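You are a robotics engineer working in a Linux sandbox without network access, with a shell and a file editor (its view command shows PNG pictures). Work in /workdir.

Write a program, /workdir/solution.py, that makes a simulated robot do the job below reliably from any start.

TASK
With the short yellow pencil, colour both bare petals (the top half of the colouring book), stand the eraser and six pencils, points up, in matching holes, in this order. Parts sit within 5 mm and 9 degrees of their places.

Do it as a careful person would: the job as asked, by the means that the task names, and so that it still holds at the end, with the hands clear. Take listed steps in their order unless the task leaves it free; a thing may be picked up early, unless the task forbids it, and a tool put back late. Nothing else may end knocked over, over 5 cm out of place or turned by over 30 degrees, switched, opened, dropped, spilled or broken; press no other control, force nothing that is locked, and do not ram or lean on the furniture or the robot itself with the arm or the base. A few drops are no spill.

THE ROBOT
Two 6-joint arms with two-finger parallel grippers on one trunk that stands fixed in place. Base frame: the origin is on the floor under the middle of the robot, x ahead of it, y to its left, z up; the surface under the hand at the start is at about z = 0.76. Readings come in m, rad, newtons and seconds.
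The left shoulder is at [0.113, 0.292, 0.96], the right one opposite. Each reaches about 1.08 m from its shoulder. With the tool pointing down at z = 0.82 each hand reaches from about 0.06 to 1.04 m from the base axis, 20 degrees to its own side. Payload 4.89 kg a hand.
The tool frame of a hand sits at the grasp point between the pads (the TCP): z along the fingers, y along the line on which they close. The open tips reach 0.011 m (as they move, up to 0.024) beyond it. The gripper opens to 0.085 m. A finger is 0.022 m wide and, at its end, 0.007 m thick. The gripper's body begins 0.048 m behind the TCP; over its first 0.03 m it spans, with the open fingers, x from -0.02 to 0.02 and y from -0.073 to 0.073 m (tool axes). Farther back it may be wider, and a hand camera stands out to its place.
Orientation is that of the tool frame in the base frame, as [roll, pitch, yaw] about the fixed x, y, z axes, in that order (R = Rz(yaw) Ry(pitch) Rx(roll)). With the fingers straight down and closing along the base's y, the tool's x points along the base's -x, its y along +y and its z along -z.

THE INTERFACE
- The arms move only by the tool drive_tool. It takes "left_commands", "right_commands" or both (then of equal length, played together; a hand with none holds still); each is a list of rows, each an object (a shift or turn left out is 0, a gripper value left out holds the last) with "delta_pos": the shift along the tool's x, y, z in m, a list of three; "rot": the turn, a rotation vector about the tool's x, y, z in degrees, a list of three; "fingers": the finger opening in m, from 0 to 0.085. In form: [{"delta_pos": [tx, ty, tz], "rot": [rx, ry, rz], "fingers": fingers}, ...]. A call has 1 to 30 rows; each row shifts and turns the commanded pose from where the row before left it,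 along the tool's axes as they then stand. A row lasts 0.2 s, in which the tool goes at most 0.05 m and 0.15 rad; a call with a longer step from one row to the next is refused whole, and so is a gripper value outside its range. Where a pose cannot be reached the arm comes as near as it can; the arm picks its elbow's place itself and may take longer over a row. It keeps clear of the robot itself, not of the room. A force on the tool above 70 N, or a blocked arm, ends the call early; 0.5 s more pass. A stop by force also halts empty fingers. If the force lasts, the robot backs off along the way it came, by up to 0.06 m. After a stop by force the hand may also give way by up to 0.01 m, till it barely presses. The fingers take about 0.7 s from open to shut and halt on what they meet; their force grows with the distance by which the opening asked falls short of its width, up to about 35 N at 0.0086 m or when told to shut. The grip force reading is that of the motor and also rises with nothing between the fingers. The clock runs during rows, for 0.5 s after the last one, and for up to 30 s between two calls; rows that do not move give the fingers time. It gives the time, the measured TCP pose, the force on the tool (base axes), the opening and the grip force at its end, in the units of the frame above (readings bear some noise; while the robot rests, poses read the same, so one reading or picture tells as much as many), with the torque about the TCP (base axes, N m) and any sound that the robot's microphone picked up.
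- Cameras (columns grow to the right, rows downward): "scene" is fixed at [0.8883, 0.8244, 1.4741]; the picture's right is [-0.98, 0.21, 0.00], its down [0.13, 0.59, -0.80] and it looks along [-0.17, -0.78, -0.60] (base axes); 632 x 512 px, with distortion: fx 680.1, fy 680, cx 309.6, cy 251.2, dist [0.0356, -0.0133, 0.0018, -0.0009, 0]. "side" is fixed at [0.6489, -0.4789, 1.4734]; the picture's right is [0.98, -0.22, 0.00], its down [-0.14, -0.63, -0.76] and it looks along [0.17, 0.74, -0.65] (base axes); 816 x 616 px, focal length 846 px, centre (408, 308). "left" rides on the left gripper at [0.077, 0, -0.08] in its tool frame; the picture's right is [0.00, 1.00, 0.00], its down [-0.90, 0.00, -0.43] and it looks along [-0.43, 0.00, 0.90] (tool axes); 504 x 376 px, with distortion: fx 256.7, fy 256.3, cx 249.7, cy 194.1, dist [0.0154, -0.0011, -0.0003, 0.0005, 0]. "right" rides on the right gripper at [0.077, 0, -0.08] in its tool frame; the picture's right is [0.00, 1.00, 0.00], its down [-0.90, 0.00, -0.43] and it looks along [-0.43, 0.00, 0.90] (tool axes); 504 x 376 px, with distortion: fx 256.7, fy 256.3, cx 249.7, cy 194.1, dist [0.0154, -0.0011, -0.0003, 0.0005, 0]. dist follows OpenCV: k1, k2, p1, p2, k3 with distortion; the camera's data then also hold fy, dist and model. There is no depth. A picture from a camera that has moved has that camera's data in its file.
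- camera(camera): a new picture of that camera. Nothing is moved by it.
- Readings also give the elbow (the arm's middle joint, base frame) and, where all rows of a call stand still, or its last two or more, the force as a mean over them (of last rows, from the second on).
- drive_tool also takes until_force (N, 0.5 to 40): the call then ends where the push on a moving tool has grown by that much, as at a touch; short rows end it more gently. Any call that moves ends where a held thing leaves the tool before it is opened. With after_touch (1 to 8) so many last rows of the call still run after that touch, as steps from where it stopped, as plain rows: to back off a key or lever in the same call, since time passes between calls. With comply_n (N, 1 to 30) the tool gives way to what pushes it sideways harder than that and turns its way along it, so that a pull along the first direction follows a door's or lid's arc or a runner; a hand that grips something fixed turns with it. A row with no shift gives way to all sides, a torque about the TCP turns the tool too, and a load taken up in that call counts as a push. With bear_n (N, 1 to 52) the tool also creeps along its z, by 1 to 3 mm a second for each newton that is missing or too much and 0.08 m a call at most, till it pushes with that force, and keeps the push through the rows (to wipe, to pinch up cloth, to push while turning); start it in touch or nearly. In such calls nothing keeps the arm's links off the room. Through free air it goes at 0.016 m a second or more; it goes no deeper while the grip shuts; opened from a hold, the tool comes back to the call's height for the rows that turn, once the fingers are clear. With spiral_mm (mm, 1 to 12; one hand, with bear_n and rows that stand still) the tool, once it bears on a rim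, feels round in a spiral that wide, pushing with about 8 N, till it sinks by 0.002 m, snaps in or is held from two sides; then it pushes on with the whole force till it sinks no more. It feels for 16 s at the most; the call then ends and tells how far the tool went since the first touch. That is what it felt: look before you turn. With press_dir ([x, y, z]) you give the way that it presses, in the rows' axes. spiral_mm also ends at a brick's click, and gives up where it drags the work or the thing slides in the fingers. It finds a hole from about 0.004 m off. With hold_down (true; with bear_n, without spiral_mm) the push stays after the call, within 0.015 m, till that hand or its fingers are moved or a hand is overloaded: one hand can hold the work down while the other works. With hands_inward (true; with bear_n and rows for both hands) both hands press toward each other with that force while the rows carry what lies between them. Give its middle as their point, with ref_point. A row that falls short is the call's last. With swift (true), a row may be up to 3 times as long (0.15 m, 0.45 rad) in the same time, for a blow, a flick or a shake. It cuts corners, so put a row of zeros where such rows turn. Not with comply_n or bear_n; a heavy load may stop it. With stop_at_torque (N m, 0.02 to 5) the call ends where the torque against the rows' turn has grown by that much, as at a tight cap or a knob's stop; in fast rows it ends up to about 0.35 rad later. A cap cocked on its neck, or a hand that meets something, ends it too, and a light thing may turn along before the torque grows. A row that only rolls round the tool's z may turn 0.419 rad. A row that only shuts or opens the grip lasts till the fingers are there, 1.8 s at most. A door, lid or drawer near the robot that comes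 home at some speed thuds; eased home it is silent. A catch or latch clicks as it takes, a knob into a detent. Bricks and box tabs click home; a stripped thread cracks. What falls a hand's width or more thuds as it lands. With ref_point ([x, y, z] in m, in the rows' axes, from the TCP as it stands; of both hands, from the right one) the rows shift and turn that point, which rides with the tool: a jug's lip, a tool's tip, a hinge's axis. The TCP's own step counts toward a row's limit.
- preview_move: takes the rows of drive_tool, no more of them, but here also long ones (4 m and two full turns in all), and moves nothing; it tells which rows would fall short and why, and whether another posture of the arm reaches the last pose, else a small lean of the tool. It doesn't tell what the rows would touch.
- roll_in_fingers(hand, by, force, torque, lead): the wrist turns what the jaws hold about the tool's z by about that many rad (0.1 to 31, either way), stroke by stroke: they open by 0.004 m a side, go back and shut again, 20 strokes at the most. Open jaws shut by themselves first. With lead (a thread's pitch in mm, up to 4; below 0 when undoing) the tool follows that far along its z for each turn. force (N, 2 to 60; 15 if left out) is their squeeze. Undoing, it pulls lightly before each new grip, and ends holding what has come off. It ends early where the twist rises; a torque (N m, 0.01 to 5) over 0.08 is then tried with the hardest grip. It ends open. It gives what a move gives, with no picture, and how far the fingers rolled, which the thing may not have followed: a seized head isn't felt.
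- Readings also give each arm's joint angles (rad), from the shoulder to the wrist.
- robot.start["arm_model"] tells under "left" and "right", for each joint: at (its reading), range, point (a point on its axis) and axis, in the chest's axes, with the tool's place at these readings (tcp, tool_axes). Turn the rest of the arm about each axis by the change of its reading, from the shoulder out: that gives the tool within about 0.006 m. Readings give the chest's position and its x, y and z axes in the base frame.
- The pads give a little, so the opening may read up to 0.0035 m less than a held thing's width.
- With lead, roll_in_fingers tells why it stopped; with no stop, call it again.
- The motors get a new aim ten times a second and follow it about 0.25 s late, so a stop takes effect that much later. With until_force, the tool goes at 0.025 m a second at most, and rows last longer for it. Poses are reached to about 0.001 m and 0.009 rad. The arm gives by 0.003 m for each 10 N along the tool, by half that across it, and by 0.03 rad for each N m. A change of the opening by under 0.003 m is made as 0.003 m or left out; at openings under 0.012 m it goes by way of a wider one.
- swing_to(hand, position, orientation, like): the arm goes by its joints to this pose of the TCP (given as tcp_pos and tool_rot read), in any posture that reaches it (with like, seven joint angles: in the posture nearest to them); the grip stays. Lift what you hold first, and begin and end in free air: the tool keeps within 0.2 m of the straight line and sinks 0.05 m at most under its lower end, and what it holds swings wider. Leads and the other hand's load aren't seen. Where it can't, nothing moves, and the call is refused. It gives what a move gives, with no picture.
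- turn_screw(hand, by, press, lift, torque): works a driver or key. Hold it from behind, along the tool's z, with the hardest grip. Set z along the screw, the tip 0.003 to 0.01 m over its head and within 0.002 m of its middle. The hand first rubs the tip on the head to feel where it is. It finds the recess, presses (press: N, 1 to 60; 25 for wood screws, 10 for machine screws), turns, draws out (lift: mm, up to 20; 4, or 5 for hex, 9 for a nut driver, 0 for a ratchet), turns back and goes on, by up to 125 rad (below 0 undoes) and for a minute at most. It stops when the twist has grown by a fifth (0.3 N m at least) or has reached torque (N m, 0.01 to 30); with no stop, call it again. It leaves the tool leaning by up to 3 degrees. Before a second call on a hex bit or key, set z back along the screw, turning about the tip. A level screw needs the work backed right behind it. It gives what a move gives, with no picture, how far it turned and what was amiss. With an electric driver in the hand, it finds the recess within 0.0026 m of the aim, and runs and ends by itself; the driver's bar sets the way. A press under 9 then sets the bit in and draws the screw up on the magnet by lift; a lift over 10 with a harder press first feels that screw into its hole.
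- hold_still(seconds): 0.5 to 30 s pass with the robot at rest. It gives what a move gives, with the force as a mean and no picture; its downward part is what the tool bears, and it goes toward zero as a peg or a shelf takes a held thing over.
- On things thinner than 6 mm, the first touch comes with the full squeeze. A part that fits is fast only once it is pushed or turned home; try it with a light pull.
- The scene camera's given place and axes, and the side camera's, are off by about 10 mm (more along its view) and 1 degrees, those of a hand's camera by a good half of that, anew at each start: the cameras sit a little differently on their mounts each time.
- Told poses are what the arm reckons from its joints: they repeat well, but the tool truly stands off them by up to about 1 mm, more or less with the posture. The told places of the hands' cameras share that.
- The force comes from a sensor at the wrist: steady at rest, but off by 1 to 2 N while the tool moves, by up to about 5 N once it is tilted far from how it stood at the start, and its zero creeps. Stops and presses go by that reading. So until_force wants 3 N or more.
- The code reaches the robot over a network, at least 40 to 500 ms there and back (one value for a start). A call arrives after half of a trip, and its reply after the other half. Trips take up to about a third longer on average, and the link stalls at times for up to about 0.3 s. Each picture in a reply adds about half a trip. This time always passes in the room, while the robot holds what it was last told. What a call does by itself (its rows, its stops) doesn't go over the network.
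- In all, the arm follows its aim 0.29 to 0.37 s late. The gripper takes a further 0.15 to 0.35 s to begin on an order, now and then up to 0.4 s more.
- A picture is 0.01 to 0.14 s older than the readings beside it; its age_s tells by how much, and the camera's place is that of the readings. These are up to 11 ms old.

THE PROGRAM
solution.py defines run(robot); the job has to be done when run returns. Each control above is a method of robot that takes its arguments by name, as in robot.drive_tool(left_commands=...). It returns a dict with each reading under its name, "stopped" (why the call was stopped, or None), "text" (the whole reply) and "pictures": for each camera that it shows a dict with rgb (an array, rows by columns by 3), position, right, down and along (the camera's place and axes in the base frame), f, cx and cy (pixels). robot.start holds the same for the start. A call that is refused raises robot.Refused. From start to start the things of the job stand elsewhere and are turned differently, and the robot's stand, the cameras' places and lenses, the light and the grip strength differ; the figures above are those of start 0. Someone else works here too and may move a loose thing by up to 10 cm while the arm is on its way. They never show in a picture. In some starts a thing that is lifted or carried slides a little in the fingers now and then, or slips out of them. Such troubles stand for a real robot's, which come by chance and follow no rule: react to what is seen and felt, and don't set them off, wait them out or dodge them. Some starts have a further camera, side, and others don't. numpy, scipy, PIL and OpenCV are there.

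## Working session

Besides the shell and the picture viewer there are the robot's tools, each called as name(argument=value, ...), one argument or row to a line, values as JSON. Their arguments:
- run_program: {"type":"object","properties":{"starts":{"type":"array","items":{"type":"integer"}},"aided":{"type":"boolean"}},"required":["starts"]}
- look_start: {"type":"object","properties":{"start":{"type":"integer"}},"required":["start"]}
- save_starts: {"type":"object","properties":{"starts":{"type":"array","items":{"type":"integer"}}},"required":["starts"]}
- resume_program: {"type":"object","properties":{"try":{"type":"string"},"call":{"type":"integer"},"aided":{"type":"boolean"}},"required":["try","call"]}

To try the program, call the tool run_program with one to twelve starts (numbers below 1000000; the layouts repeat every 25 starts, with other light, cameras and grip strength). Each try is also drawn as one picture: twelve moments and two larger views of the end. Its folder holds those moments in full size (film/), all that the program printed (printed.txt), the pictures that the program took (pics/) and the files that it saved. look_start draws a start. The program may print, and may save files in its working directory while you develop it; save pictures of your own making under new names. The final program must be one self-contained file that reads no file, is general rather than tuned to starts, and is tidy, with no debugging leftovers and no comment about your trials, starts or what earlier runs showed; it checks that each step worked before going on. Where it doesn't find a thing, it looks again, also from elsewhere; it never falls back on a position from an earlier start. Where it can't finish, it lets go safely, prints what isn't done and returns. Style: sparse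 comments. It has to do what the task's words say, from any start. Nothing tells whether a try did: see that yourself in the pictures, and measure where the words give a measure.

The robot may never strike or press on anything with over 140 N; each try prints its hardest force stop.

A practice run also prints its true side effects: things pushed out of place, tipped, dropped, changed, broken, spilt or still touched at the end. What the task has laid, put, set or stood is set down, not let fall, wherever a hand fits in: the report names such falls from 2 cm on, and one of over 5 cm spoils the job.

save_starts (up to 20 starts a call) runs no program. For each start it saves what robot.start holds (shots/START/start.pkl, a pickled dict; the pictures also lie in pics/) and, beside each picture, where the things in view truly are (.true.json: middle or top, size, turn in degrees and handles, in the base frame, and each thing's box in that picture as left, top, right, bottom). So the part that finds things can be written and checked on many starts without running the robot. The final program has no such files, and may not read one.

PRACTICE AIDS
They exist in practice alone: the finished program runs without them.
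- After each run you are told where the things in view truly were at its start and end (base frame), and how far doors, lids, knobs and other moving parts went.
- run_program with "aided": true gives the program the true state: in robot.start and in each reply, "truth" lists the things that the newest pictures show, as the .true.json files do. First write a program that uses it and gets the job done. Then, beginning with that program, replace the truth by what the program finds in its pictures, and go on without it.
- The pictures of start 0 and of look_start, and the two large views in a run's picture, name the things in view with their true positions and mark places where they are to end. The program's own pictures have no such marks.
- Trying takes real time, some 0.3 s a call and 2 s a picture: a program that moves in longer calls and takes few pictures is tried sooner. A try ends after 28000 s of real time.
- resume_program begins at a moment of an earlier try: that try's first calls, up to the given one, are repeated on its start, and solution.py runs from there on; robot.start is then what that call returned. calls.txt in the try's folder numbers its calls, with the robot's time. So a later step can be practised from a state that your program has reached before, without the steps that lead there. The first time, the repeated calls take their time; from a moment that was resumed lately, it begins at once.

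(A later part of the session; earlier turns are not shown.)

```bash
cd /workdir && cat src/a_head.py src/b_view.py src/c_arm.py
```

```text
"""Colour the two bare petals, then stand the eraser and the six pencils in the holder."""
import re
from collections import namedtuple
from functools import cache
from itertools import product

import cv2
import numpy as np
from scipy import ndimage
from scipy.optimize import least_squares, linear_sum_assignment
from scipy.spatial.transform import Rotation

UP = np.array([0.0, 0.0, 1.0])
HANDS = ("left", "right")
TABLE = 0.76


class Trouble(Exception):
    """A step did not work out."""


class Slipped(Trouble):
    """A thing is gone from the fingers."""

    def __init__(self, kind, place):
        super().__init__(f"the {kind.name} slipped from the fingers")
        self.kind, self.place = kind, place


def unit(v):
    v = np.asarray(v, float)
    return v / np.maximum(np.linalg.norm(v, axis=-1, keepdims=True), 1e-12)


def turn(vector):
    return Rotation.from_rotvec(vector).as_matrix()


def heading(angle):
    return np.array([np.cos(angle), np.sin(angle), 0.0])


def bearing(v):
    return np.arctan2(v[1], v[0])


def wrap(angle):
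    return (angle + np.pi) % (2 * np.pi) - np.pi


def attitude(yaw, tilt=0.0, roll=0.0):
    """Tool axes: the fingers lean from straight down by tilt towards yaw, the camera trails."""
    return turn(UP * yaw) @ turn([0, -tilt, 0]) @ np.diag([-1.0, 1.0, -1.0]) @ turn(UP * roll)


def tool_pose(reading, hand):
    axes = Rotation.from_euler("xyz", reading[hand + "_tool_rot"]).as_matrix()
    return np.array(reading[hand + "_tcp_pos"], float), axes


def finger_reach(opening):
    """How far the finger tips stand beyond the TCP."""
    return float(np.interp(opening, [0, 0.02, 0.04, 0.06, 0.085], [0.0245, 0.0243, 0.0228, 0.0193, 0.011]))


def lattice(low, high, pitch=1.0):
    """Points that fill a box."""
    spans = [np.linspace(a, b, min(2 + int((b - a) / pitch), 12)) for a, b in zip(low, high)]
    return np.stack(np.meshgrid(*spans), -1).reshape(-1, 3)


def finger_parts(opening, pitch=1.0):
    """Point sets in the tool frame whose hulls cover both fingers and their links."""
    half, tip = opening / 2, finger_reach(opening)
    knuckle = lattice([-0.016, half, tip - 0.05], [0.016, half + 0.028, tip - 0.045], pitch)
    root = knuckle * [1.25, 0.07 / (half + 0.028), 0] + [0, 0, -0.055]
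    parts = [lattice([-0.011, half, tip - 0.04], [0.011, half + 0.007, tip], pitch),
             lattice([-0.008, half, tip - 0.04], [0.008, half + 0.014, tip - 0.003], pitch),
             lattice([-0.015, half, tip - 0.055], [0.015, half + 0.028, tip - 0.04], pitch),
             np.vstack([knuckle + t * (root - knuckle) for t in np.linspace(0, 1, 4)])]
    return [part * [1, side, 1] for part in parts for side in (1, -1)]


# ---------------------------------------------------------------- cameras

def camera_axes(picture):
    axes = np.array([picture["right"], picture["down"], picture["along"]], float).T
    return Rotation.from_matrix(axes).as_matrix()


class Mount:
    """Where a hand's camera sits in the tool frame: as told, and as measured."""

    def __init__(self, start, hand):
        place, axes = tool_pose(start, hand)
        picture = start["pictures"][hand]
        self.told_place = axes.T @ (np.asarray(picture["position"]) - place)
        self.told_axes = axes.T @ camera_axes(picture)
        self.error = np.zeros(6)
        self.measured = False
        self.gain = np.ones(3, np.float32)

    def pose(self):
        return self.told_place + self.error[:3], turn(self.error[3:]) @ self.told_axes

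    def balance(self, views):
        """Set the colour gains so that the desk, which fills most of the pictures, comes out grey."""
        levels = np.log(np.concatenate([view.rgb[view.free > 0][::17] for view in views]) + 4.0)
        tints = levels - levels.mean(1, keepdims=True)
        desk = np.median(tints, 0)
        for _ in range(3):
            off = np.linalg.norm(tints - desk, axis=1)
            desk = np.median(tints[off <= np.percentile(off, 60)], 0)
        self.gain = np.float32(150 * np.exp(-desk - np.median(levels.mean(1))))


class View:
    """A picture from a hand's camera, with the tool's pose at that moment."""

    def __init__(self, picture, mount, opening):
        self.rgb = np.asarray(picture["rgb"])
        self.mount, self.opening = mount, opening
        self.focal = np.array([picture["f"], picture.get("fy", picture["f"])], float)
        self.centre = np.array([picture["cx"], picture["cy"]], float)
        self.dist = np.asarray(picture.get("dist", np.zeros(5)), float)
        self.tool_axes = camera_axes(picture) @ mount.told_axes.T
        self.tool_place = np.asarray(picture["position"]) - self.tool_axes @ mount.told_place
        self.free = cv2.erode(self.unhidden(), disc(4 if mount.measured else 15))

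    def pose(self):
        place, axes = self.mount.pose()
        return self.tool_place + self.tool_axes @ place, self.tool_axes @ axes

    def from_tool(self, points):
        return self.tool_place + np.asarray(points) @ self.tool_axes.T

    def project(self, points):
        place, axes = self.pose()
        q = (np.asarray(points, float) - place) @ axes
        depth = np.maximum(q[..., 2], 1e-3)
        x, y = np.clip(q[..., 0] / depth, -2, 2), np.clip(q[..., 1] / depth, -2, 2)
        k1, k2, p1, p2, k3 = self.dist
        r = x * x + y * y
        gain = 1 + r * (k1 + r * (k2 + r * k3))
        u = x * gain + 2 * p1 * x * y + p2 * (r + 2 * x * x)
        v = y * gain + p1 * (r + 2 * y * y) + 2 * p2 * x * y
        return np.stack([u, v], -1) * self.focal + self.centre

    def sight(self, pixels):
        """Lines of sight in the camera's own axes."""
        pixels = np.asarray(pixels, float)
        flat = ((pixels - self.centre) / self.focal).reshape(-1, 1, 2)
        flat = cv2.undistortPoints(flat, np.eye(3), self.dist).reshape(pixels.shape)
        return unit(np.concatenate([flat, np.ones(pixels.shape[:-1] + (1,))], -1))

    def rays(self, pixels):
        return self.sight(pixels) @ self.pose()[1].T

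    def on_level(self, pixels, z):
        place, rays = self.pose()[0], self.rays(pixels)
        return place + rays * ((z - place[2]) / rays[..., 2:])

    def unhidden(self):
        """Mask of the pixels that the gripper leaves free."""
        mask = np.full(self.rgb.shape[:2], 255, np.uint8)
        for part in finger_parts(self.opening) + [lattice([-0.02, -0.073, -0.07], [0.02, 0.073, -0.055])]:
            cv2.fillConvexPoly(mask, cv2.convexHull(np.int32(self.project(self.from_tool(part)))), 0)
        return mask

    def sample(self, points, smooth=0.0):
        """Colours at a grid of points in space, and which of them are in sight."""
        pixels = self.project(points).astype(np.float32)
        image = blur(self.rgb, smooth) if smooth else self.rgb.astype(np.float32)
        colours = cv2.remap(image, pixels, None, cv2.INTER_CUBIC, borderMode=cv2.BORDER_REPLICATE)
        return np.maximum(colours, 0) * self.mount.gain, cv2.remap(self.free, pixels, None, cv2.INTER_NEAREST) > 0


class Chart:
    """A level grid of points: rows run along its direction, columns to the left of it."""

    def __init__(self, middle, size, step, yaw=0.0):
        self.step = step
        self.shape = tuple(int(round(s / step)) + 1 for s in size)
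        self.axes = np.array([heading(yaw), heading(yaw + np.pi / 2)])
        self.origin = np.asarray(middle, float) - (np.array(self.shape) - 1) * step / 2 @ self.axes
        self.points = self.place(np.moveaxis(np.indices(self.shape), 0, -1))

    def shift(self, offset):
        self.origin, self.points = self.origin + offset, self.points + offset

    def place(self, cells):
        return self.origin + np.asarray(cells, float) * self.step @ self.axes

    def cell(self, points):
        return (np.asarray(points) - self.origin) @ self.axes.T / self.step

    def read(self, image, points):
        """The image's values under the points."""
        cells = np.moveaxis(self.cell(np.atleast_2d(points)), -1, 0)
        return ndimage.map_coordinates(np.float32(image), cells, order=1, mode="nearest")


def blur(image, sigma):
    return cv2.GaussianBlur(np.asarray(image, np.float32), (0, 0), sigma)


def disc(radius):
    size = 2 * int(round(radius)) + 1
    return cv2.getStructuringElement(cv2.MORPH_ELLIPSE, (size, size))


def depth_inside(mask):
    return cv2.distanceTransform(np.pad(mask.astype(np.uint8), 1), cv2.DIST_L2, 5)[1:-1, 1:-1]


def intersect(places, rays, weights):
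    """Nearest points to bundles of lines: places (v, 3), rays (v, n, 3), weights (v, n)."""
    across = (np.eye(3) - rays[..., None] * rays[..., None, :]) * weights[..., None, None]
    sums = np.einsum("vnij,vj->ni", across, places)
    return np.linalg.solve(across.sum(0) + 1e-9 * np.eye(3), sums[..., None])[..., 0]


def peak_offset(before, top, after):
    bend = before - 2 * top + after
    return 0.5 * (before - after) / bend if bend < 0 else 0.0


def track_texture(views, chart, reach):
    """Pixels (view, point, 2) of the same printed details in all views; nan where not found."""
    half, maps = 12, []
    for view in views:
        colours, seen = view.sample(chart.points)
        grey = np.log(np.maximum(colours[..., 1], 0) + 8)
        seen = cv2.erode(seen.astype(np.uint8), np.ones((2 * half + 1,) * 2, np.uint8), borderValue=0)
        maps.append((blur(grey, 1.2) - blur(grey, 5), seen))
    detail, seen = maps[0]
    corners = cv2.goodFeaturesToTrack(detail, 160, 0.02, 10, mask=seen, blockSize=11)
    if corners is None:
        raise Trouble("nothing to measure the camera by")
    cells = corners[:, 0, ::-1].astype(int)
    pixels = np.full((len(views), len(cells), 2), np.nan)
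    for j, (row, col) in enumerate(cells):
        patch = detail[row - half:row + half + 1, col - half:col + half + 1]
        pixels[0, j] = views[0].project(chart.place([row, col]))
        top, left = max(row - half - reach, 0), max(col - half - reach, 0)
        for i, (other, other_seen) in enumerate(maps[1:], 1):
            window = other[top:row + half + reach + 1, left:col + half + reach + 1]
            score = cv2.matchTemplate(window, patch, cv2.TM_CCOEFF_NORMED)
            r, c = np.unravel_index(score.argmax(), score.shape)
            inside = 0 < r < score.shape[0] - 1 and 0 < c < score.shape[1] - 1
            if inside and score[r, c] > 0.8 and other_seen[top + half + r, left + half + c]:
                fine = [r + peak_offset(*score[r - 1:r + 2, c]), c + peak_offset(*score[r, c - 1:c + 2])]
                pixels[i, j] = views[i].project(chart.place(np.add(fine, [top + half, left + half])))
    return pixels[:, np.isfinite(pixels[..., 0]).sum(0) >= 3]


def measure_mount(views, middle):
    """Fit the camera's place on the hand so that all views agree on the details round middle."""
    mount = views[0].mount
    chart = Chart(middle, (0.3, 0.36), 0.001)
    for reach, scale in ((24, 1.5), (7, 0.4)):
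        pixels = track_texture(views, chart, reach)
        found = np.isfinite(pixels[..., 0])
        if pixels.shape[1] < 15:
            raise Trouble("too few details to measure the camera by")
        sights = np.array([v.sight(np.nan_to_num(p)) for v, p in zip(views, pixels)])
        weights = found.astype(float)

        def misses(error):
            mount.error = error
            poses = [v.pose() for v in views]
            places = np.array([p for p, _ in poses])
            rays = np.array([s @ axes.T for s, (_, axes) in zip(sights, poses)])
            points = intersect(places, rays, weights)
            return np.cross(unit(points - places[:, None]), rays) * views[0].focal[0], points

        def residuals(error):
            return np.r_[(misses(error)[0] * np.sqrt(weights)[..., None])[found].ravel(), error / 0.02]

        for _ in range(4):
            error = least_squares(residuals, mount.error, x_scale=0.01).x
            miss, points = misses(error)
            miss = np.linalg.norm(miss, axis=-1)
            weights = found / (1 + (miss / scale) ** 2) ** 2 + 1e-6 * found
    mount.measured = True
    return float(np.median(miss[found])), points[(weights > 0.3).sum(0) >= 3]


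# ---------------------------------------------------------------- arms

UPPER_ARM, FOREARM, WRIST_OFFSET, WRIST_LINK, HAND_LENGTH = 0.425, 0.392, 0.1334, 0.1, 0.242
WIDE = 0.085
CRUISE = TABLE + 0.14


def lean_and_spin(axes):
    """Split tool axes into a turn about a level axis and a yaw."""
    sine = np.cross(-UP, axes[:, 2])
    lean = unit(sine) * np.arctan2(np.linalg.norm(sine), -axes[2, 2])
    return lean, bearing(-(turn(-lean) @ axes)[:, 0])


def angle_between(axes, other):
    return float(np.linalg.norm(Rotation.from_matrix(axes.T @ other).as_rotvec()))


class Arm:
    """One arm with its gripper and camera; keeps track of the pose that it was told."""

    def __init__(self, robot, hand):
        self.robot, self.hand, self.reading = robot, hand, robot.start
        model = robot.start["arm_model"][hand]
        self.side = 1 if hand == "left" else -1
        self.base = np.add(robot.start["chest position"], model["point"][0])
        self.limits = np.delete(model["range"], 2, 0)
        self.mount = Mount(robot.start, hand)
        self.place, self.axes = self.pose()
        self.load = self.page = None

    def pose(self):
        return tool_pose(self.reading, self.hand)

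    def width(self):
        return self.reading[self.hand + "_width"]

    def force(self):
        return np.array(self.reading[self.hand + "_contact_force"], float)

    def joints(self, place, axes):
        """Joint angles for a pose, elbow up; None where the arm is too short."""
        wrist = place - HAND_LENGTH * axes[:, 2] - self.base
        swing = bearing(wrist) + self.side * np.arcsin(min(WRIST_OFFSET / np.hypot(*wrist[:2]), 1))
        ahead, across = heading(swing), heading(swing + np.pi / 2)
        link = unit(np.cross(axes[:, 2], across))
        out, up = (wrist - WRIST_LINK * link) @ ahead, wrist[2] - WRIST_LINK * link[2]
        cosine = (out ** 2 + up ** 2 - UPPER_ARM ** 2 - FOREARM ** 2) / (2 * UPPER_ARM * FOREARM)
        if abs(cosine) > 1:
            return None
        elbow = np.arccos(cosine)
        shoulder = np.arctan2(out, up) - np.arctan2(FOREARM * np.sin(elbow), UPPER_ARM + FOREARM * cosine)
        pitch = shoulder + elbow - np.arctan2(-link[2], link @ ahead)
        bend = np.arccos(-self.side * axes[:, 2] @ across)
        roll = np.arctan2(-axes[:, 1] @ link, -axes[:, 0] @ link)
        return np.array([-self.side * swing, shoulder, elbow, pitch, bend, self.side * roll])

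    def reaches(self, place, axes, slack=1.0):
        """Whether the pose lies well inside the joints' ranges."""
        joints = self.joints(place, axes)
        low = self.limits[:, 0] + slack * np.array([0.1, 0.1, 0.25, 0.1, 0.1, 0.08])
        high = self.limits[:, 1] - slack * np.array([0.1, 0.1, 0.15, 0.1, 0.1, 0.08])
        return joints is not None and bool(np.all((joints > low) & (joints < high)))

    def gets_down_to(self, place, axes, slack=1.0):
        return self.reaches(place, axes, slack) and self.reaches(np.r_[place[:2], CRUISE], axes, slack)

    def way(self, start, goal, step=0.045):
        """Poses along a straight line, turning the way round that the last joint allows."""
        ends = [self.joints(*start), self.joints(*goal)]
        if ends[0] is None or ends[1] is None:
            raise Trouble("out of reach")
        (lean0, spin0), (lean1, spin1) = lean_and_spin(start[1]), lean_and_spin(goal[1])
        rough = self.side * (ends[1] - ends[0]) @ [-1, 0, 0, 0, 0, 1]
        spin = rough + wrap(spin1 - spin0 - rough)
        count = max(np.linalg.norm(goal[0] - start[0]) / step, (np.linalg.norm(lean1 - lean0) + abs(spin)) / 0.145)
        count = max(int(np.ceil(count - 1e-6)), 1)
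        return [(start[0] + t * (goal[0] - start[0]), turn(lean0 + t * (lean1 - lean0)) @ attitude(spin0 + t * spin))
                for t in np.arange(1, count + 1) / count]

    def send(self, rows, **options):
        self.reading = self.robot.drive_tool(**{self.hand + "_commands": rows}, **options)
        stopped = self.reading["stopped"] or ""
        if "now the measured" in stopped:
            self.place, self.axes = self.pose()
        if self.load and ("left the tool" in stopped or self.width() < 0.0045):
            kind, self.load = self.load.kind, None
            self.place, self.axes = self.pose()
            raise Slipped(kind, self.place)
        return stopped

    def follow(self, poses, opening=None):
        """Drive through the poses."""
        for first in range(0, len(poses), 30):
            rows = []
            for place, axes in poses[first:first + 30]:
                rows.append({"delta_pos": (self.axes.T @ (place - self.place)).tolist(),
                             "rot": Rotation.from_matrix(self.axes.T @ axes).as_rotvec(degrees=True).tolist()})
                self.place, self.axes = place, axes
            if opening and not self.load:
                rows[0]["fingers"] = float(opening)
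            stopped = self.send(rows)
            place, axes = self.pose()
            if stopped or np.linalg.norm(place - self.place) > 0.006 or angle_between(axes, self.axes) > 0.04:
                self.place, self.axes = place, axes
                raise Trouble(stopped or "the arm fell short")
            self.place = place + np.clip(self.place - place, -0.0013, 0.0013)
            drift = Rotation.from_matrix(self.axes @ axes.T).as_rotvec()
            self.axes = turn(np.clip(drift, -0.005, 0.005)) @ axes

    def move(self, *goals, opening=None, step=0.045):
        """Go in straight lines through the goals, each a place and axes."""
        poses = [(self.place, self.axes)]
        for place, axes in goals:
            poses += self.way(poses[-1], (np.asarray(place, float), axes), step)
        self.follow(poses[1:], opening)

    def shift(self, offset, step=0.045):
        self.move((self.place + offset, self.axes), step=step)

    def clear_height(self, axes):
        """The TCP's height at which the hand and its load pass over the things on the desk."""
        return CRUISE + (max(-(axes @ self.load.butt)[2] - 0.025, 0) if self.load else 0)

    def rise(self):
        height = self.clear_height(self.axes)
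        if self.place[2] < height - 0.005:
            self.move((np.r_[self.place[:2], height], self.axes))

    def travel(self, place, axes, opening=None):
        """Rise, cross over and come down to the pose."""
        self.rise()
        height = self.clear_height(axes)
        above = [(np.r_[place[:2], height], axes)] if place[2] < height else []
        self.move(*above, (place, axes), opening=opening)

    def park(self):
        self.travel(np.array([0.43, self.side * 0.53, 1.0]), attitude(0))

    def feel(self, offset, force, step):
        """Go straight on till something is touched, and rest lightly against it; False if nothing was."""
        count, line = max(int(np.ceil(np.linalg.norm(offset) / step - 1e-6)), 1), unit(offset)
        for first in range(0, count, 30):
            rows = [self.row(offset / count)] * min(count - first, 30)
            self.place = self.place + offset * len(rows) / count
            stopped = self.send(rows, until_force=force)
            touch = re.search(r"row (\d+).*on the row's line", stopped)
            lag = (self.place - self.pose()[0]) @ line
            if stopped and not touch:
                raise Trouble(stopped)
            if touch or lag > 0.003:
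                # only a stop within the rows takes the push back by itself
                if not touch or int(touch[1]) > len(rows):
                    self.send([self.row(-line * min(lag, 0.04))])
                self.place = self.place - line * lag
                return True
        return False

    def lower(self, distance, force=3.5, step=0.0015):
        return self.feel(-UP * distance, force, step)

    def row(self, offset):
        return {"delta_pos": (self.axes.T @ offset).tolist()}

    def bear_down(self, force, slide=(0, 0, 0)):
        """Press straight down, slide along if asked, and keep pressing."""
        rows = [self.row(np.divide(slide, 8))] * 8
        self.send(rows, bear_n=force, hold_down=True, press_dir=(self.axes.T @ -UP).tolist())
        self.place, self.axes = self.pose()

    def ease_off(self):
        for _ in range(2):
            self.send([self.row(UP * 0.01)] * 2)
        self.place, self.axes = self.pose()

    def grip(self, opening):
        self.send([{"fingers": float(opening)}])
        return self.width()

    def release(self, opening):
        self.load = None
        self.grip(opening)

    def carried(self, point):
        """Where a point of the tool frame is now."""
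        place, axes = self.pose()
        return place + axes @ point

    def look(self):
        picture = self.robot.camera(camera=self.hand)["pictures"][self.hand]
        return View(picture, self.mount, self.width())

    def outward(self, point):
        return bearing(np.asarray(point) - self.base)

    def look_at(self, target, distance, yaw=0.0, tilt=0.0, roll=0.0):
        """Take a picture of a point, leaning further out where the reach needs it."""
        eye, camera = self.mount.pose()
        for extra in np.arange(0, 0.7, 0.07):
            axes = attitude(yaw, tilt + extra, roll)
            place = target - axes @ (eye + camera[:, 2] * distance)
            place[2] = max(place[2], CRUISE - 0.01)
            if self.reaches(place, axes):
                self.travel(place, axes, WIDE)
                return self.look()
        return None
```

```bash
cd /workdir && cat src/e_find.py src/f_holder.py src/g_desk.py
```

```text
# ---------------------------------------------------------------- pencils and eraser

# head is the length of the point or the white end; face is the height at which the outline is sought
Kind = namedtuple("Kind", "name tint length width thickness head face")
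Sighting = namedtuple("Sighting", "place yaw score", defaults=[1.0])

ERASER = Kind("eraser", "sleeve", 0.062, 0.023, 0.012, 0.02, 0.012)
PENCILS = [Kind(tint + " pencil", tint, 0.076 if tint == "orange" else 0.088, 0.008, 0.007, 0.016, 0.0035)
           for tint in ("orange", "grey", "blue", "green", "red", "yellow")]
YELLOW = PENCILS[-1]

# hue and its spread in degrees, and the saturations between which the tint begins to count
TINTS = {"orange": (22, 7, 0.25, 0.55), "blue": (221, 14, 0.15, 0.45), "green": (127, 25, 0.08, 0.35),
         "red": (0, 9, 0.2, 0.5), "yellow": (46, 8, 0.2, 0.55), "sleeve": (212, 12, 0.1, 0.3),
         "wood": (28, 14, 0.07, 0.25), "cover": (337, 10, 0.25, 0.45)}


def ramp(values, low, high):
    return np.clip((values - low) / (high - low), 0, 1)


def hue_saturation_value(colours):
    return cv2.split(cv2.cvtColor(np.float32(colours), cv2.COLOR_RGB2HSV))


def likeness(colours, tint):
    hue, saturation, _ = hue_saturation_value(colours)
    middle, spread, low, high = TINTS[tint]
    return np.exp(-0.5 * (((hue - middle + 180) % 360 - 180) / spread) ** 2) * ramp(saturation, low, high)


def evidence(kind, colours, step):
    """How much each cell looks like the thing's body, and like its head: the point, or an edge of the white end."""
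    _, saturation, value = hue_saturation_value(colours)
    value = np.log(blur(value, 0.0007 / step) + 5)
    if kind.tint == "grey":
        dark = cv2.morphologyEx(value, cv2.MORPH_BLACKHAT, disc(0.011 / step))
        body = ramp(dark, 0.02, 0.25) * ramp(saturation, 0.25, 0.1)
    else:
        body = likeness(colours, kind.tint)
    if kind is ERASER:
        head = ramp(cv2.morphologyEx(value, cv2.MORPH_GRADIENT, disc(0.0015 / step)), 0.06, 0.2)
    else:
        head = likeness(colours, "wood") * ramp(saturation, 0.65, 0.45)
    return np.float32(body), np.float32(head)


def outline_score(kind, images, step, poses, pitch):
    """How well the thing's outline fits at each pose: row, column, angle."""
    body, head, beside = images
    row, col, cos, sin = np.float32([*poses[:, :2].T, np.cos(poses[:, 2]), np.sin(poses[:, 2])])[..., None]

    def mean(image, along, across):
        spans = [np.linspace(*ends, 2 + int(abs(ends[1] - ends[0]) / pitch)) / step for ends in (along, across)]
        a, b = np.float32(np.meshgrid(*spans)).reshape(2, 1, -1)
        return cv2.remap(image, col + a * sin + b * cos, row + a * cos - b * sin, cv2.INTER_LINEAR).mean(1)

    def flanks(image, along, start):
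        return np.maximum(*[mean(image, along, (side * start, side * (start + 0.003))) for side in (1, -1)])

    butt, neck, half = -kind.length / 2, kind.length / 2 - kind.head, kind.width / 2 - 0.001
    across, shaft = (-half, half), (butt + 0.001, neck - 0.001)
    ends = [mean(body, (end, end + way * 0.005), across) - mean(body, (end, end - way * 0.005), across)
            for end, way in ((butt, 1), (neck, -1))]
    fit = np.maximum(mean(body, shaft, across) - flanks(beside, shaft, half + 0.003) + 0.25 * sum(ends), 0)
    if kind is ERASER:
        white = (neck + 0.005, -butt - 0.002)
        edges = [mean(head, white, (side * half, side * (half + 0.001))) for side in (1, -1)]
        edges = np.mean(edges + [mean(head, (-butt - 0.001, -butt + 0.001), across)], 0)
        return fit ** 2 * (0.3 + 0.6 * np.maximum(edges - mean(head, (neck + 0.005, -butt - 0.005), (-0.006, 0.006)), 0))
    wood = (neck + 0.001, -butt - 0.006)
    return fit * (0.15 + np.maximum(mean(head, wood, (-0.0018, 0.0018)) - flanks(head, wood, 0.0048), 0))


def find(kind, colours, seen, chart, sight):
    """The likeliest pose of a lying thing on a chart that was seen along sight."""
    step = chart.step
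    images = [image * seen for image in evidence(kind, colours, step)]
    # the eraser's near side shows next to its top, and is no part of the ground beside it
    side = chart.axes @ sight / -sight[2] * kind.thickness / step * (kind is ERASER)
    images.append(np.minimum(images[0], ndimage.shift(images[0], side, order=0)))
    smooth = blur(images[0], 0.2 * kind.width / step)
    ridge = cv2.morphologyEx(smooth, cv2.MORPH_TOPHAT, disc(kind.width / step))
    stride = max(int(round(0.25 * kind.width / step)), 1)
    cells = np.argwhere(ridge[::stride, ::stride] > 0.2) * stride
    if len(cells) == 0:
        return Sighting(chart.origin, 0.0, 0.0)
    angles = np.radians(np.arange(0, 360, 6))
    poses = np.c_[np.repeat(cells, len(angles), 0), np.tile(angles, len(cells))]
    soft = [blur(image, 0.001 / step) for image in images]
    scores = np.concatenate([outline_score(kind, soft, step, poses[k:k + 30000], 0.006)
                             for k in range(0, len(poses), 30000)])

    def refine(pose, reach):
        grid = np.stack(np.meshgrid(*[np.linspace(-1, 1, 9)] * 3), -1).reshape(-1, 3)
        for scale in (1, 0.4, 0.15):
            along, across, spin = (grid * scale * [reach / step, 0.003 / step, 0.08]).T
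            cos, sin = np.cos(pose[2]), np.sin(pose[2])
            near = pose + np.c_[along * cos - across * sin, along * sin + across * cos, spin]
            fit = outline_score(kind, images, step, near, 0.0012)
            pose = near[fit.argmax()]
        return float(fit.max()), pose

    first = refine(poses[scores.argmax()], 0.004)
    back = first[1] + [*(-kind.head / step * np.array([np.cos(first[1][2]), np.sin(first[1][2])])), np.pi]
    score, pose = max(first, refine(back, 0.016), key=lambda entry: entry[0])
    return Sighting(chart.place(pose[:2]), wrap(pose[2] + bearing(chart.axes[0])), score)


def silhouette(view, kind, foot, axis, depth=0.007):
    """How sharply a thing stands out along a line, and how far along the line it seems to begin."""
    sight = unit(foot - view.pose()[0])
    across = unit(np.cross(axis, sight))
    front = foot + unit(np.cross(axis, across) * -np.sign(np.cross(axis, across) @ sight)) * depth / 2
    along, sideways = np.arange(-0.024, 0.036, 0.0004), np.arange(-60, 61) * 0.0004
    colours, _ = view.sample(front + along[:, None, None] * axis + sideways[:, None] * across, 0.6)
    level = cv2.blur(np.log(colours + 10), (7, 3))
    reach = int((kind.width / 2 + 0.0035) / 0.0004)
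    columns = 60 + np.arange(-12, 13)
    steps = [level[:, columns] - level[:, columns + way * reach] for way in (1, -1)]
    contrast = np.minimum(*[np.linalg.norm(step, axis=-1) for step in steps]) * (np.sum(steps[0] * steps[1], -1) > 0)
    shaft = np.median(contrast[along > 0.014], 0)
    profile = contrast[:, shaft > 0.8 * shaft.max() - 1e-9].mean(1)
    excess = np.minimum(profile, shaft.max()) - 0.45 * np.median(profile[along > 0.014])
    return float(shaft.max()), float(along[np.cumsum(excess).argmin()])


def mosaic(views, chart):
    """The median of what the views show on a chart, and how many of them see each cell."""
    stack, unseen = np.empty((*chart.shape, 3, len(views)), np.uint16), 60000
    for k, view in enumerate(views):
        colours, seen = view.sample(chart.points)
        stack[..., k] = np.where(seen[..., None], 16 * colours, unseen)
    count = (stack[..., 0, :] < unseen).sum(-1)
    stack.sort(-1)
    middle = [np.take_along_axis(stack, np.maximum(k, 0)[..., None, None], -1)[..., 0] / np.float32(32)
              for k in ((count - 1) // 2, count // 2)]
    return np.where(count[..., None] > 0, sum(middle), np.float32(150)), count


# ---------------------------------------------------------------- the holder

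def likeliest_hole(touches):
    """Where to feel next, after touches that stopped short; they stop deeper on the bevel round the hole."""
    if not touches:
        return np.zeros(3)
    offsets, touches = Chart(np.zeros(3), (0.01, 0.01), 0.0002).points, np.array(touches)
    apart = np.linalg.norm(offsets[..., None, :2] - touches[:, :2], axis=-1)
    tops = [touches[:, 2] + np.clip(bevel - 1.3 * apart, 0, 0.0013) for bevel in (0, 0.0014, 0.002)]
    misfit = len(touches) * np.var(tops, -1) / 0.0008 ** 2
    odds = np.exp(misfit.min() - misfit).sum(0) * np.exp(-np.linalg.norm(offsets, axis=-1) / 0.0008)
    odds *= np.prod(1 - 0.9 * np.exp(-(apart / 0.0005) ** 4), -1)
    return offsets[np.unravel_index(blur(odds, 1.5).argmax(), odds.shape)]


class Holder:
    """A block with a slot and six ringed holes in a row; its pose is x, y, z and the row's direction."""

    HEIGHT, SIZE, DEPTH = 0.0385, (0.15, 0.048), 0.028
    STATIONS = np.r_[-0.0597, -0.0367 + 0.02 * np.arange(6)]
    RING, SLOT = 0.0079, (0.0072, 0.01225)

    def __init__(self):
        self.pose = self.order = None
        self.lost = True

    def locate(self, views, middle, size):
        """Find the rough pose by the row of dark spots."""
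        chart = Chart([*middle[:2], TABLE + self.HEIGHT], size, 0.0015)
        colours, _ = mosaic(views, chart)
        shade = blur(np.log(colours.min(-1) + 10), 0.001 / chart.step)
        spots = blur(shade, 0.009 / chart.step) - blur(shade, 0.004 / chart.step)
        cells = np.argwhere((spots == cv2.dilate(spots, disc(0.006 / chart.step))) & (spots > 0.06))
        best = least = 0.12
        for angle in np.radians(np.arange(0, 360, 2)) if len(cells) else []:
            points, normals = self.rim([*(-self.STATIONS[3] * heading(angle)), angle])
            inner, outer = [chart.read(shade, chart.place(cells)[:, None] + points + normals * offset)
                            for offset in (-0.002, 0.002)]
            scores = np.clip(outer - inner, -0.2, 0.25).mean(1)
            if scores.max() > best:
                best = scores.max()
                self.pose = np.r_[chart.place(cells[scores.argmax()]) - self.STATIONS[3] * heading(angle), angle]
        if best == least:
            raise Trouble("the holder is not in sight")

    def rim(self, pose):
        """Points on the edges of the slot and the rings, and the directions out of them."""
        circle = np.exp(2j * np.pi * np.arange(16) / 16)
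        sides = np.repeat([1, -1, 1j, -1j], 5)
        across = np.tile(np.linspace(-0.7, 0.7, 5), 4) * np.where(sides.real, 1j, 1) + sides
        slot = self.STATIONS[0] + across.real * self.SLOT[0] + 1j * across.imag * self.SLOT[1]
        flat = np.r_[slot, (self.STATIONS[1:, None] + self.RING * circle).ravel()], np.r_[sides, np.tile(circle, 6)]
        points, normals = [np.c_[v.real, v.imag, 0 * v.real] @ turn(UP * pose[3]).T for v in flat]
        return points + pose[:3], normals

    def refine(self, views):
        """Fit the pose to the edges in the views; gives the share of the edges that agree."""
        free = np.array([1, 1, len(views) > 1, 1])
        for reach in (0.003, 0.002, 0.0012):
            points, normals = self.rim(self.pose)
            offsets = np.linspace(-reach, reach, 25)
            marks = []
            for view in views:
                colours, seen = view.sample(points[:, None] + normals[:, None] * offsets[:, None], 0.6)
                profile = colours.min(-1)
                slope = np.gradient(profile, offsets, axis=1) / (profile.max(1, keepdims=True) + 10)
                for k in np.flatnonzero(seen.all(1) & (slope.max(1) > 50) & (slope.argmax(1) % 24 > 0)):
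                    edge, eye = points[k] + normals[k] * offsets[slope[k].argmax()], view.pose()[0]
                    marks.append([k, *edge, *((edge - eye) / (edge - eye)[2])])
            if len(marks) < 20:
                return 0.0
            index, edges, rays = np.split(np.array(marks), [1, 4], 1)
            index, start = index[:, 0].astype(int), self.pose

            def misses(change):
                pose = start + change * free
                points, normals = self.rim(pose)
                return np.sum((edges + rays * (pose[2] - start[2]) - points[index]) * normals[index], 1)

            fit = least_squares(misses, np.zeros(4), loss="cauchy", f_scale=0.0003, x_scale=0.001, gtol=1e-14)
            self.pose = start + fit.x * free
        return np.sum(abs(fit.fun) < 0.0005) / (len(points) * len(views))

    def track(self, view):
        """Bring the pose up to date from one view; False if the holder is no longer near it."""
        before = self.pose
        poses = before + np.insert(lattice([-0.008, -0.008, -0.008], [0.008, 0.008, 0.008], 0.002), 2, 0, 1) * [1, 1, 1, 15]
        points, normals = np.moveaxis([self.rim(pose) for pose in poses], 1, 0)
        inner, outer = [np.log(view.sample(points + normals * side, 1)[0].min(-1) + 10) for side in (-0.002, 0.002)]
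        fits = []
        for self.pose in (before, poses[np.clip(outer - inner, -0.2, 0.25).mean(1).argmax()]):
            self.refine([view])
            fits.append((self.refine([view]), self.pose))
        share, self.pose = max(fits, key=lambda fit: fit[0])
        colours = self.ring_colours([view])[range(6), [PENCILS.index(kind) for kind in self.order[1:]]]
        if share < 0.3 or np.median(colours) < 0.15:
            self.pose, self.lost = before, True
        return not self.lost

    def ring_colours(self, views):
        """How much each ring looks like each pencil."""
        points, normals = self.rim(self.pose)
        bands = (points - 0.0015 * normals)[20:].reshape(6, 16, 3)
        colours = np.float32(np.median(np.concatenate([view.sample(bands)[0] for view in views], 1), 1)[:, None])
        pale = ramp(hue_saturation_value(colours)[1], 0.4, 0.15)
        return np.hstack([pale if kind.tint == "grey" else likeness(colours, kind.tint) for kind in PENCILS])

    def read_order(self, views):
        """The things that belong in the slot and the holes, in the order of the row."""
        fits = self.ring_colours(views)
        holes, kinds = linear_sum_assignment(-fits)
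        if np.sort(fits[holes, kinds])[1] < 0.15:
            raise Trouble("the holes' colours are unclear")
        return [ERASER] + [PENCILS[k] for k in kinds]

    def mouth(self, kind):
        return self.pose[:3] + heading(self.pose[3]) * self.STATIONS[self.order.index(kind)]

    def facing(self, askew=0.0):
        """The direction from the robot's side across the row, turned towards the slot by askew."""
        way = np.sign(np.sin(self.pose[3]))
        return wrap(self.pose[3] - way * (np.pi / 2 + askew))


# ---------------------------------------------------------------- the desk

def largest_patch(mask):
    labels, count = ndimage.label(mask)
    return labels == 1 + np.bincount(labels.ravel())[1:].argmax() if count else mask


def cover_patch(colours, seen, step):
    """Mask of the book's magenta cover; empty where too little of it shows."""
    patch = np.uint8((blur(likeness(colours, "cover"), 0.002 / step) > 0.4) & seen)
    patch = largest_patch(cv2.morphologyEx(patch, cv2.MORPH_CLOSE, disc(0.006 / step)) > 0)
    return patch & (patch.sum() * step ** 2 > 0.006)


def agreement(views, points):
    """How well the views agree on sharp details, if these lay at the points."""
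    total = energy = count = 0
    for view in views:
        colours, seen = view.sample(points, 0.8)
        level, seen = np.log(colours + 10), cv2.erode(np.uint8(seen), disc(2))
        detail = (level - blur(level, 1.5)) * seen[..., None]
        detail /= np.sqrt(blur((detail ** 2).sum(-1), 2) + 0.02 ** 2)[..., None]
        total, energy, count = total + detail, energy + (detail ** 2).sum(-1), count + np.float32(seen)
    return blur(((total ** 2).sum(-1) - energy) / np.maximum(count * (count - 1), 12), 1.5)


def within(points, place, yaw, length, width):
    """Which points lie in an oblong."""
    offsets = points - place
    return (abs(offsets @ heading(yaw)) < length / 2) & (abs(offsets @ heading(yaw + np.pi / 2)) < width / 2)


class Desk:
    """A rough map of heights and bare stretches, with the places of the loose things."""

    SIZE = (0.72, 0.9)

    def __init__(self, views, middle, page, holder):
        self.chart = chart = Chart([*middle[:2], TABLE], self.SIZE, 0.002)
        self.page, self.holder, self.lying = page, holder, {}
        levels = np.arange(0, 0.1, 0.004)
        scores = np.array([agreement(views, chart.points + UP * level) for level in levels])
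        sure = cv2.morphologyEx(np.uint8(scores.max(0) > 0.25), cv2.MORPH_OPEN, disc(1))
        self.relief = ndimage.median_filter(np.float32(levels[scores.argmax(0)] * sure), 3)
        raised = cv2.morphologyEx(np.uint8(self.relief > 0.014), cv2.MORPH_CLOSE, disc(6))
        self.lids = cv2.dilate(cv2.morphologyEx(raised, cv2.MORPH_OPEN, disc(12)), disc(1))

        colours, count = mosaic(views, chart)
        _, saturation, value = hue_saturation_value(blur(colours, 1))
        clutter = (scores[:5].max(0) > 0.15) | (saturation > 0.2) | (value < 50) | (count < 2)
        self.clutter = cv2.morphologyEx(np.uint8(clutter), cv2.MORPH_OPEN, disc(1)) > 0

        cover = cv2.morphologyEx(np.uint8(cover_patch(colours, count > 0, chart.step)), cv2.MORPH_OPEN, disc(2))
        if not cover.any():
            raise Trouble("the book is not in sight")
        corners = cv2.boxPoints(cv2.minAreaRect(cv2.findNonZero(cover)))
        self.book = cv2.fillConvexPoly(np.zeros(chart.shape, np.uint8), np.int32(np.round(corners)), 1)

    def floor(self, place):
        """The height of what a thing at this place lies on."""
        return TABLE + (self.page - TABLE) * float(self.chart.read(self.book, place)[0])

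    def covered(self, points, apart_from=None, margin=0.0):
        """The heights of the loose things over the points."""
        heights = np.zeros(points.shape[:-1], np.float32)
        for kind, thing in self.lying.items():
            if kind is not apart_from:
                under = within(points, thing.place, thing.yaw, kind.length + 2 * margin, kind.width + 2 * margin)
                heights[under] = thing.place[2] + kind.thickness / 2 - TABLE
        return heights

    def spot(self, kind, colours, seen, chart, sight, least=0.35):
        """Find a loose thing, passing over the others, the holder and the pictures on lids; True if it is there."""
        free = (self.chart.read(self.lids, chart.points) == 0) & (self.covered(chart.points, kind, 0.002) == 0)
        free &= ~within(chart.points, self.holder.pose[:3], self.holder.pose[3], *np.add(Holder.SIZE, 0.012))
        thing = find(kind, colours, seen & free, chart, sight)
        if thing.score < least:
            return False
        place = np.r_[thing.place[:2], self.floor(thing.place) + kind.thickness / 2]
        self.lying[kind] = thing._replace(place=place)
        self.relief[(self.covered(self.chart.points, None, 0.01) > 0) & (self.relief < 0.017)] = 0
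        return True

    def build(self, place, yaw, size, top):
        """Enter a block in the map of heights."""
        under = within(self.chart.points, place, yaw, *size)
        self.relief[under] = np.maximum(self.relief[under], top - TABLE)

    def shun(self, place):
        """Keep a place where something went wrong from counting as bare."""
        self.clutter |= within(self.chart.points, place, 0.0, 0.05, 0.05)

    def obstacles(self, apart_from):
        """Maps of the heights that a hand must clear, each widened further."""
        heights = np.max([self.relief * (self.relief > 0.01), self.book * np.float32(self.page - TABLE),
                          self.covered(self.chart.points, apart_from)], 0)
        return [cv2.dilate(heights, disc(radius)) for radius in (0, 1, 2, 4, 8)]

    def crowding(self, obstacles, points):
        """How deep the points reach into the obstacles or near them."""
        depths = [(self.chart.read(heights, points) + TABLE - np.maximum(points[:, 2], TABLE)).max()
                  for heights in obstacles]
        return float(np.clip(np.array(depths) / 0.006, 0, 1) @ [4, 3, 2, 1, 0.5])

    def bare_spots(self, near, apart_from=None):
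        """Places with bare desk round them, the roomy and near ones first."""
        taken = self.clutter | (self.covered(self.chart.points, apart_from, 0.005) > 0)
        room = depth_inside(~taken)[::8, ::8].ravel() * self.chart.step
        places = self.chart.points[::8, ::8].reshape(-1, 3)
        merit = np.minimum(room, 0.09) - 0.1 * np.linalg.norm(places - near, axis=1)
        return [places[k] for k in np.argsort(-merit) if room[k] > 0.05]
```

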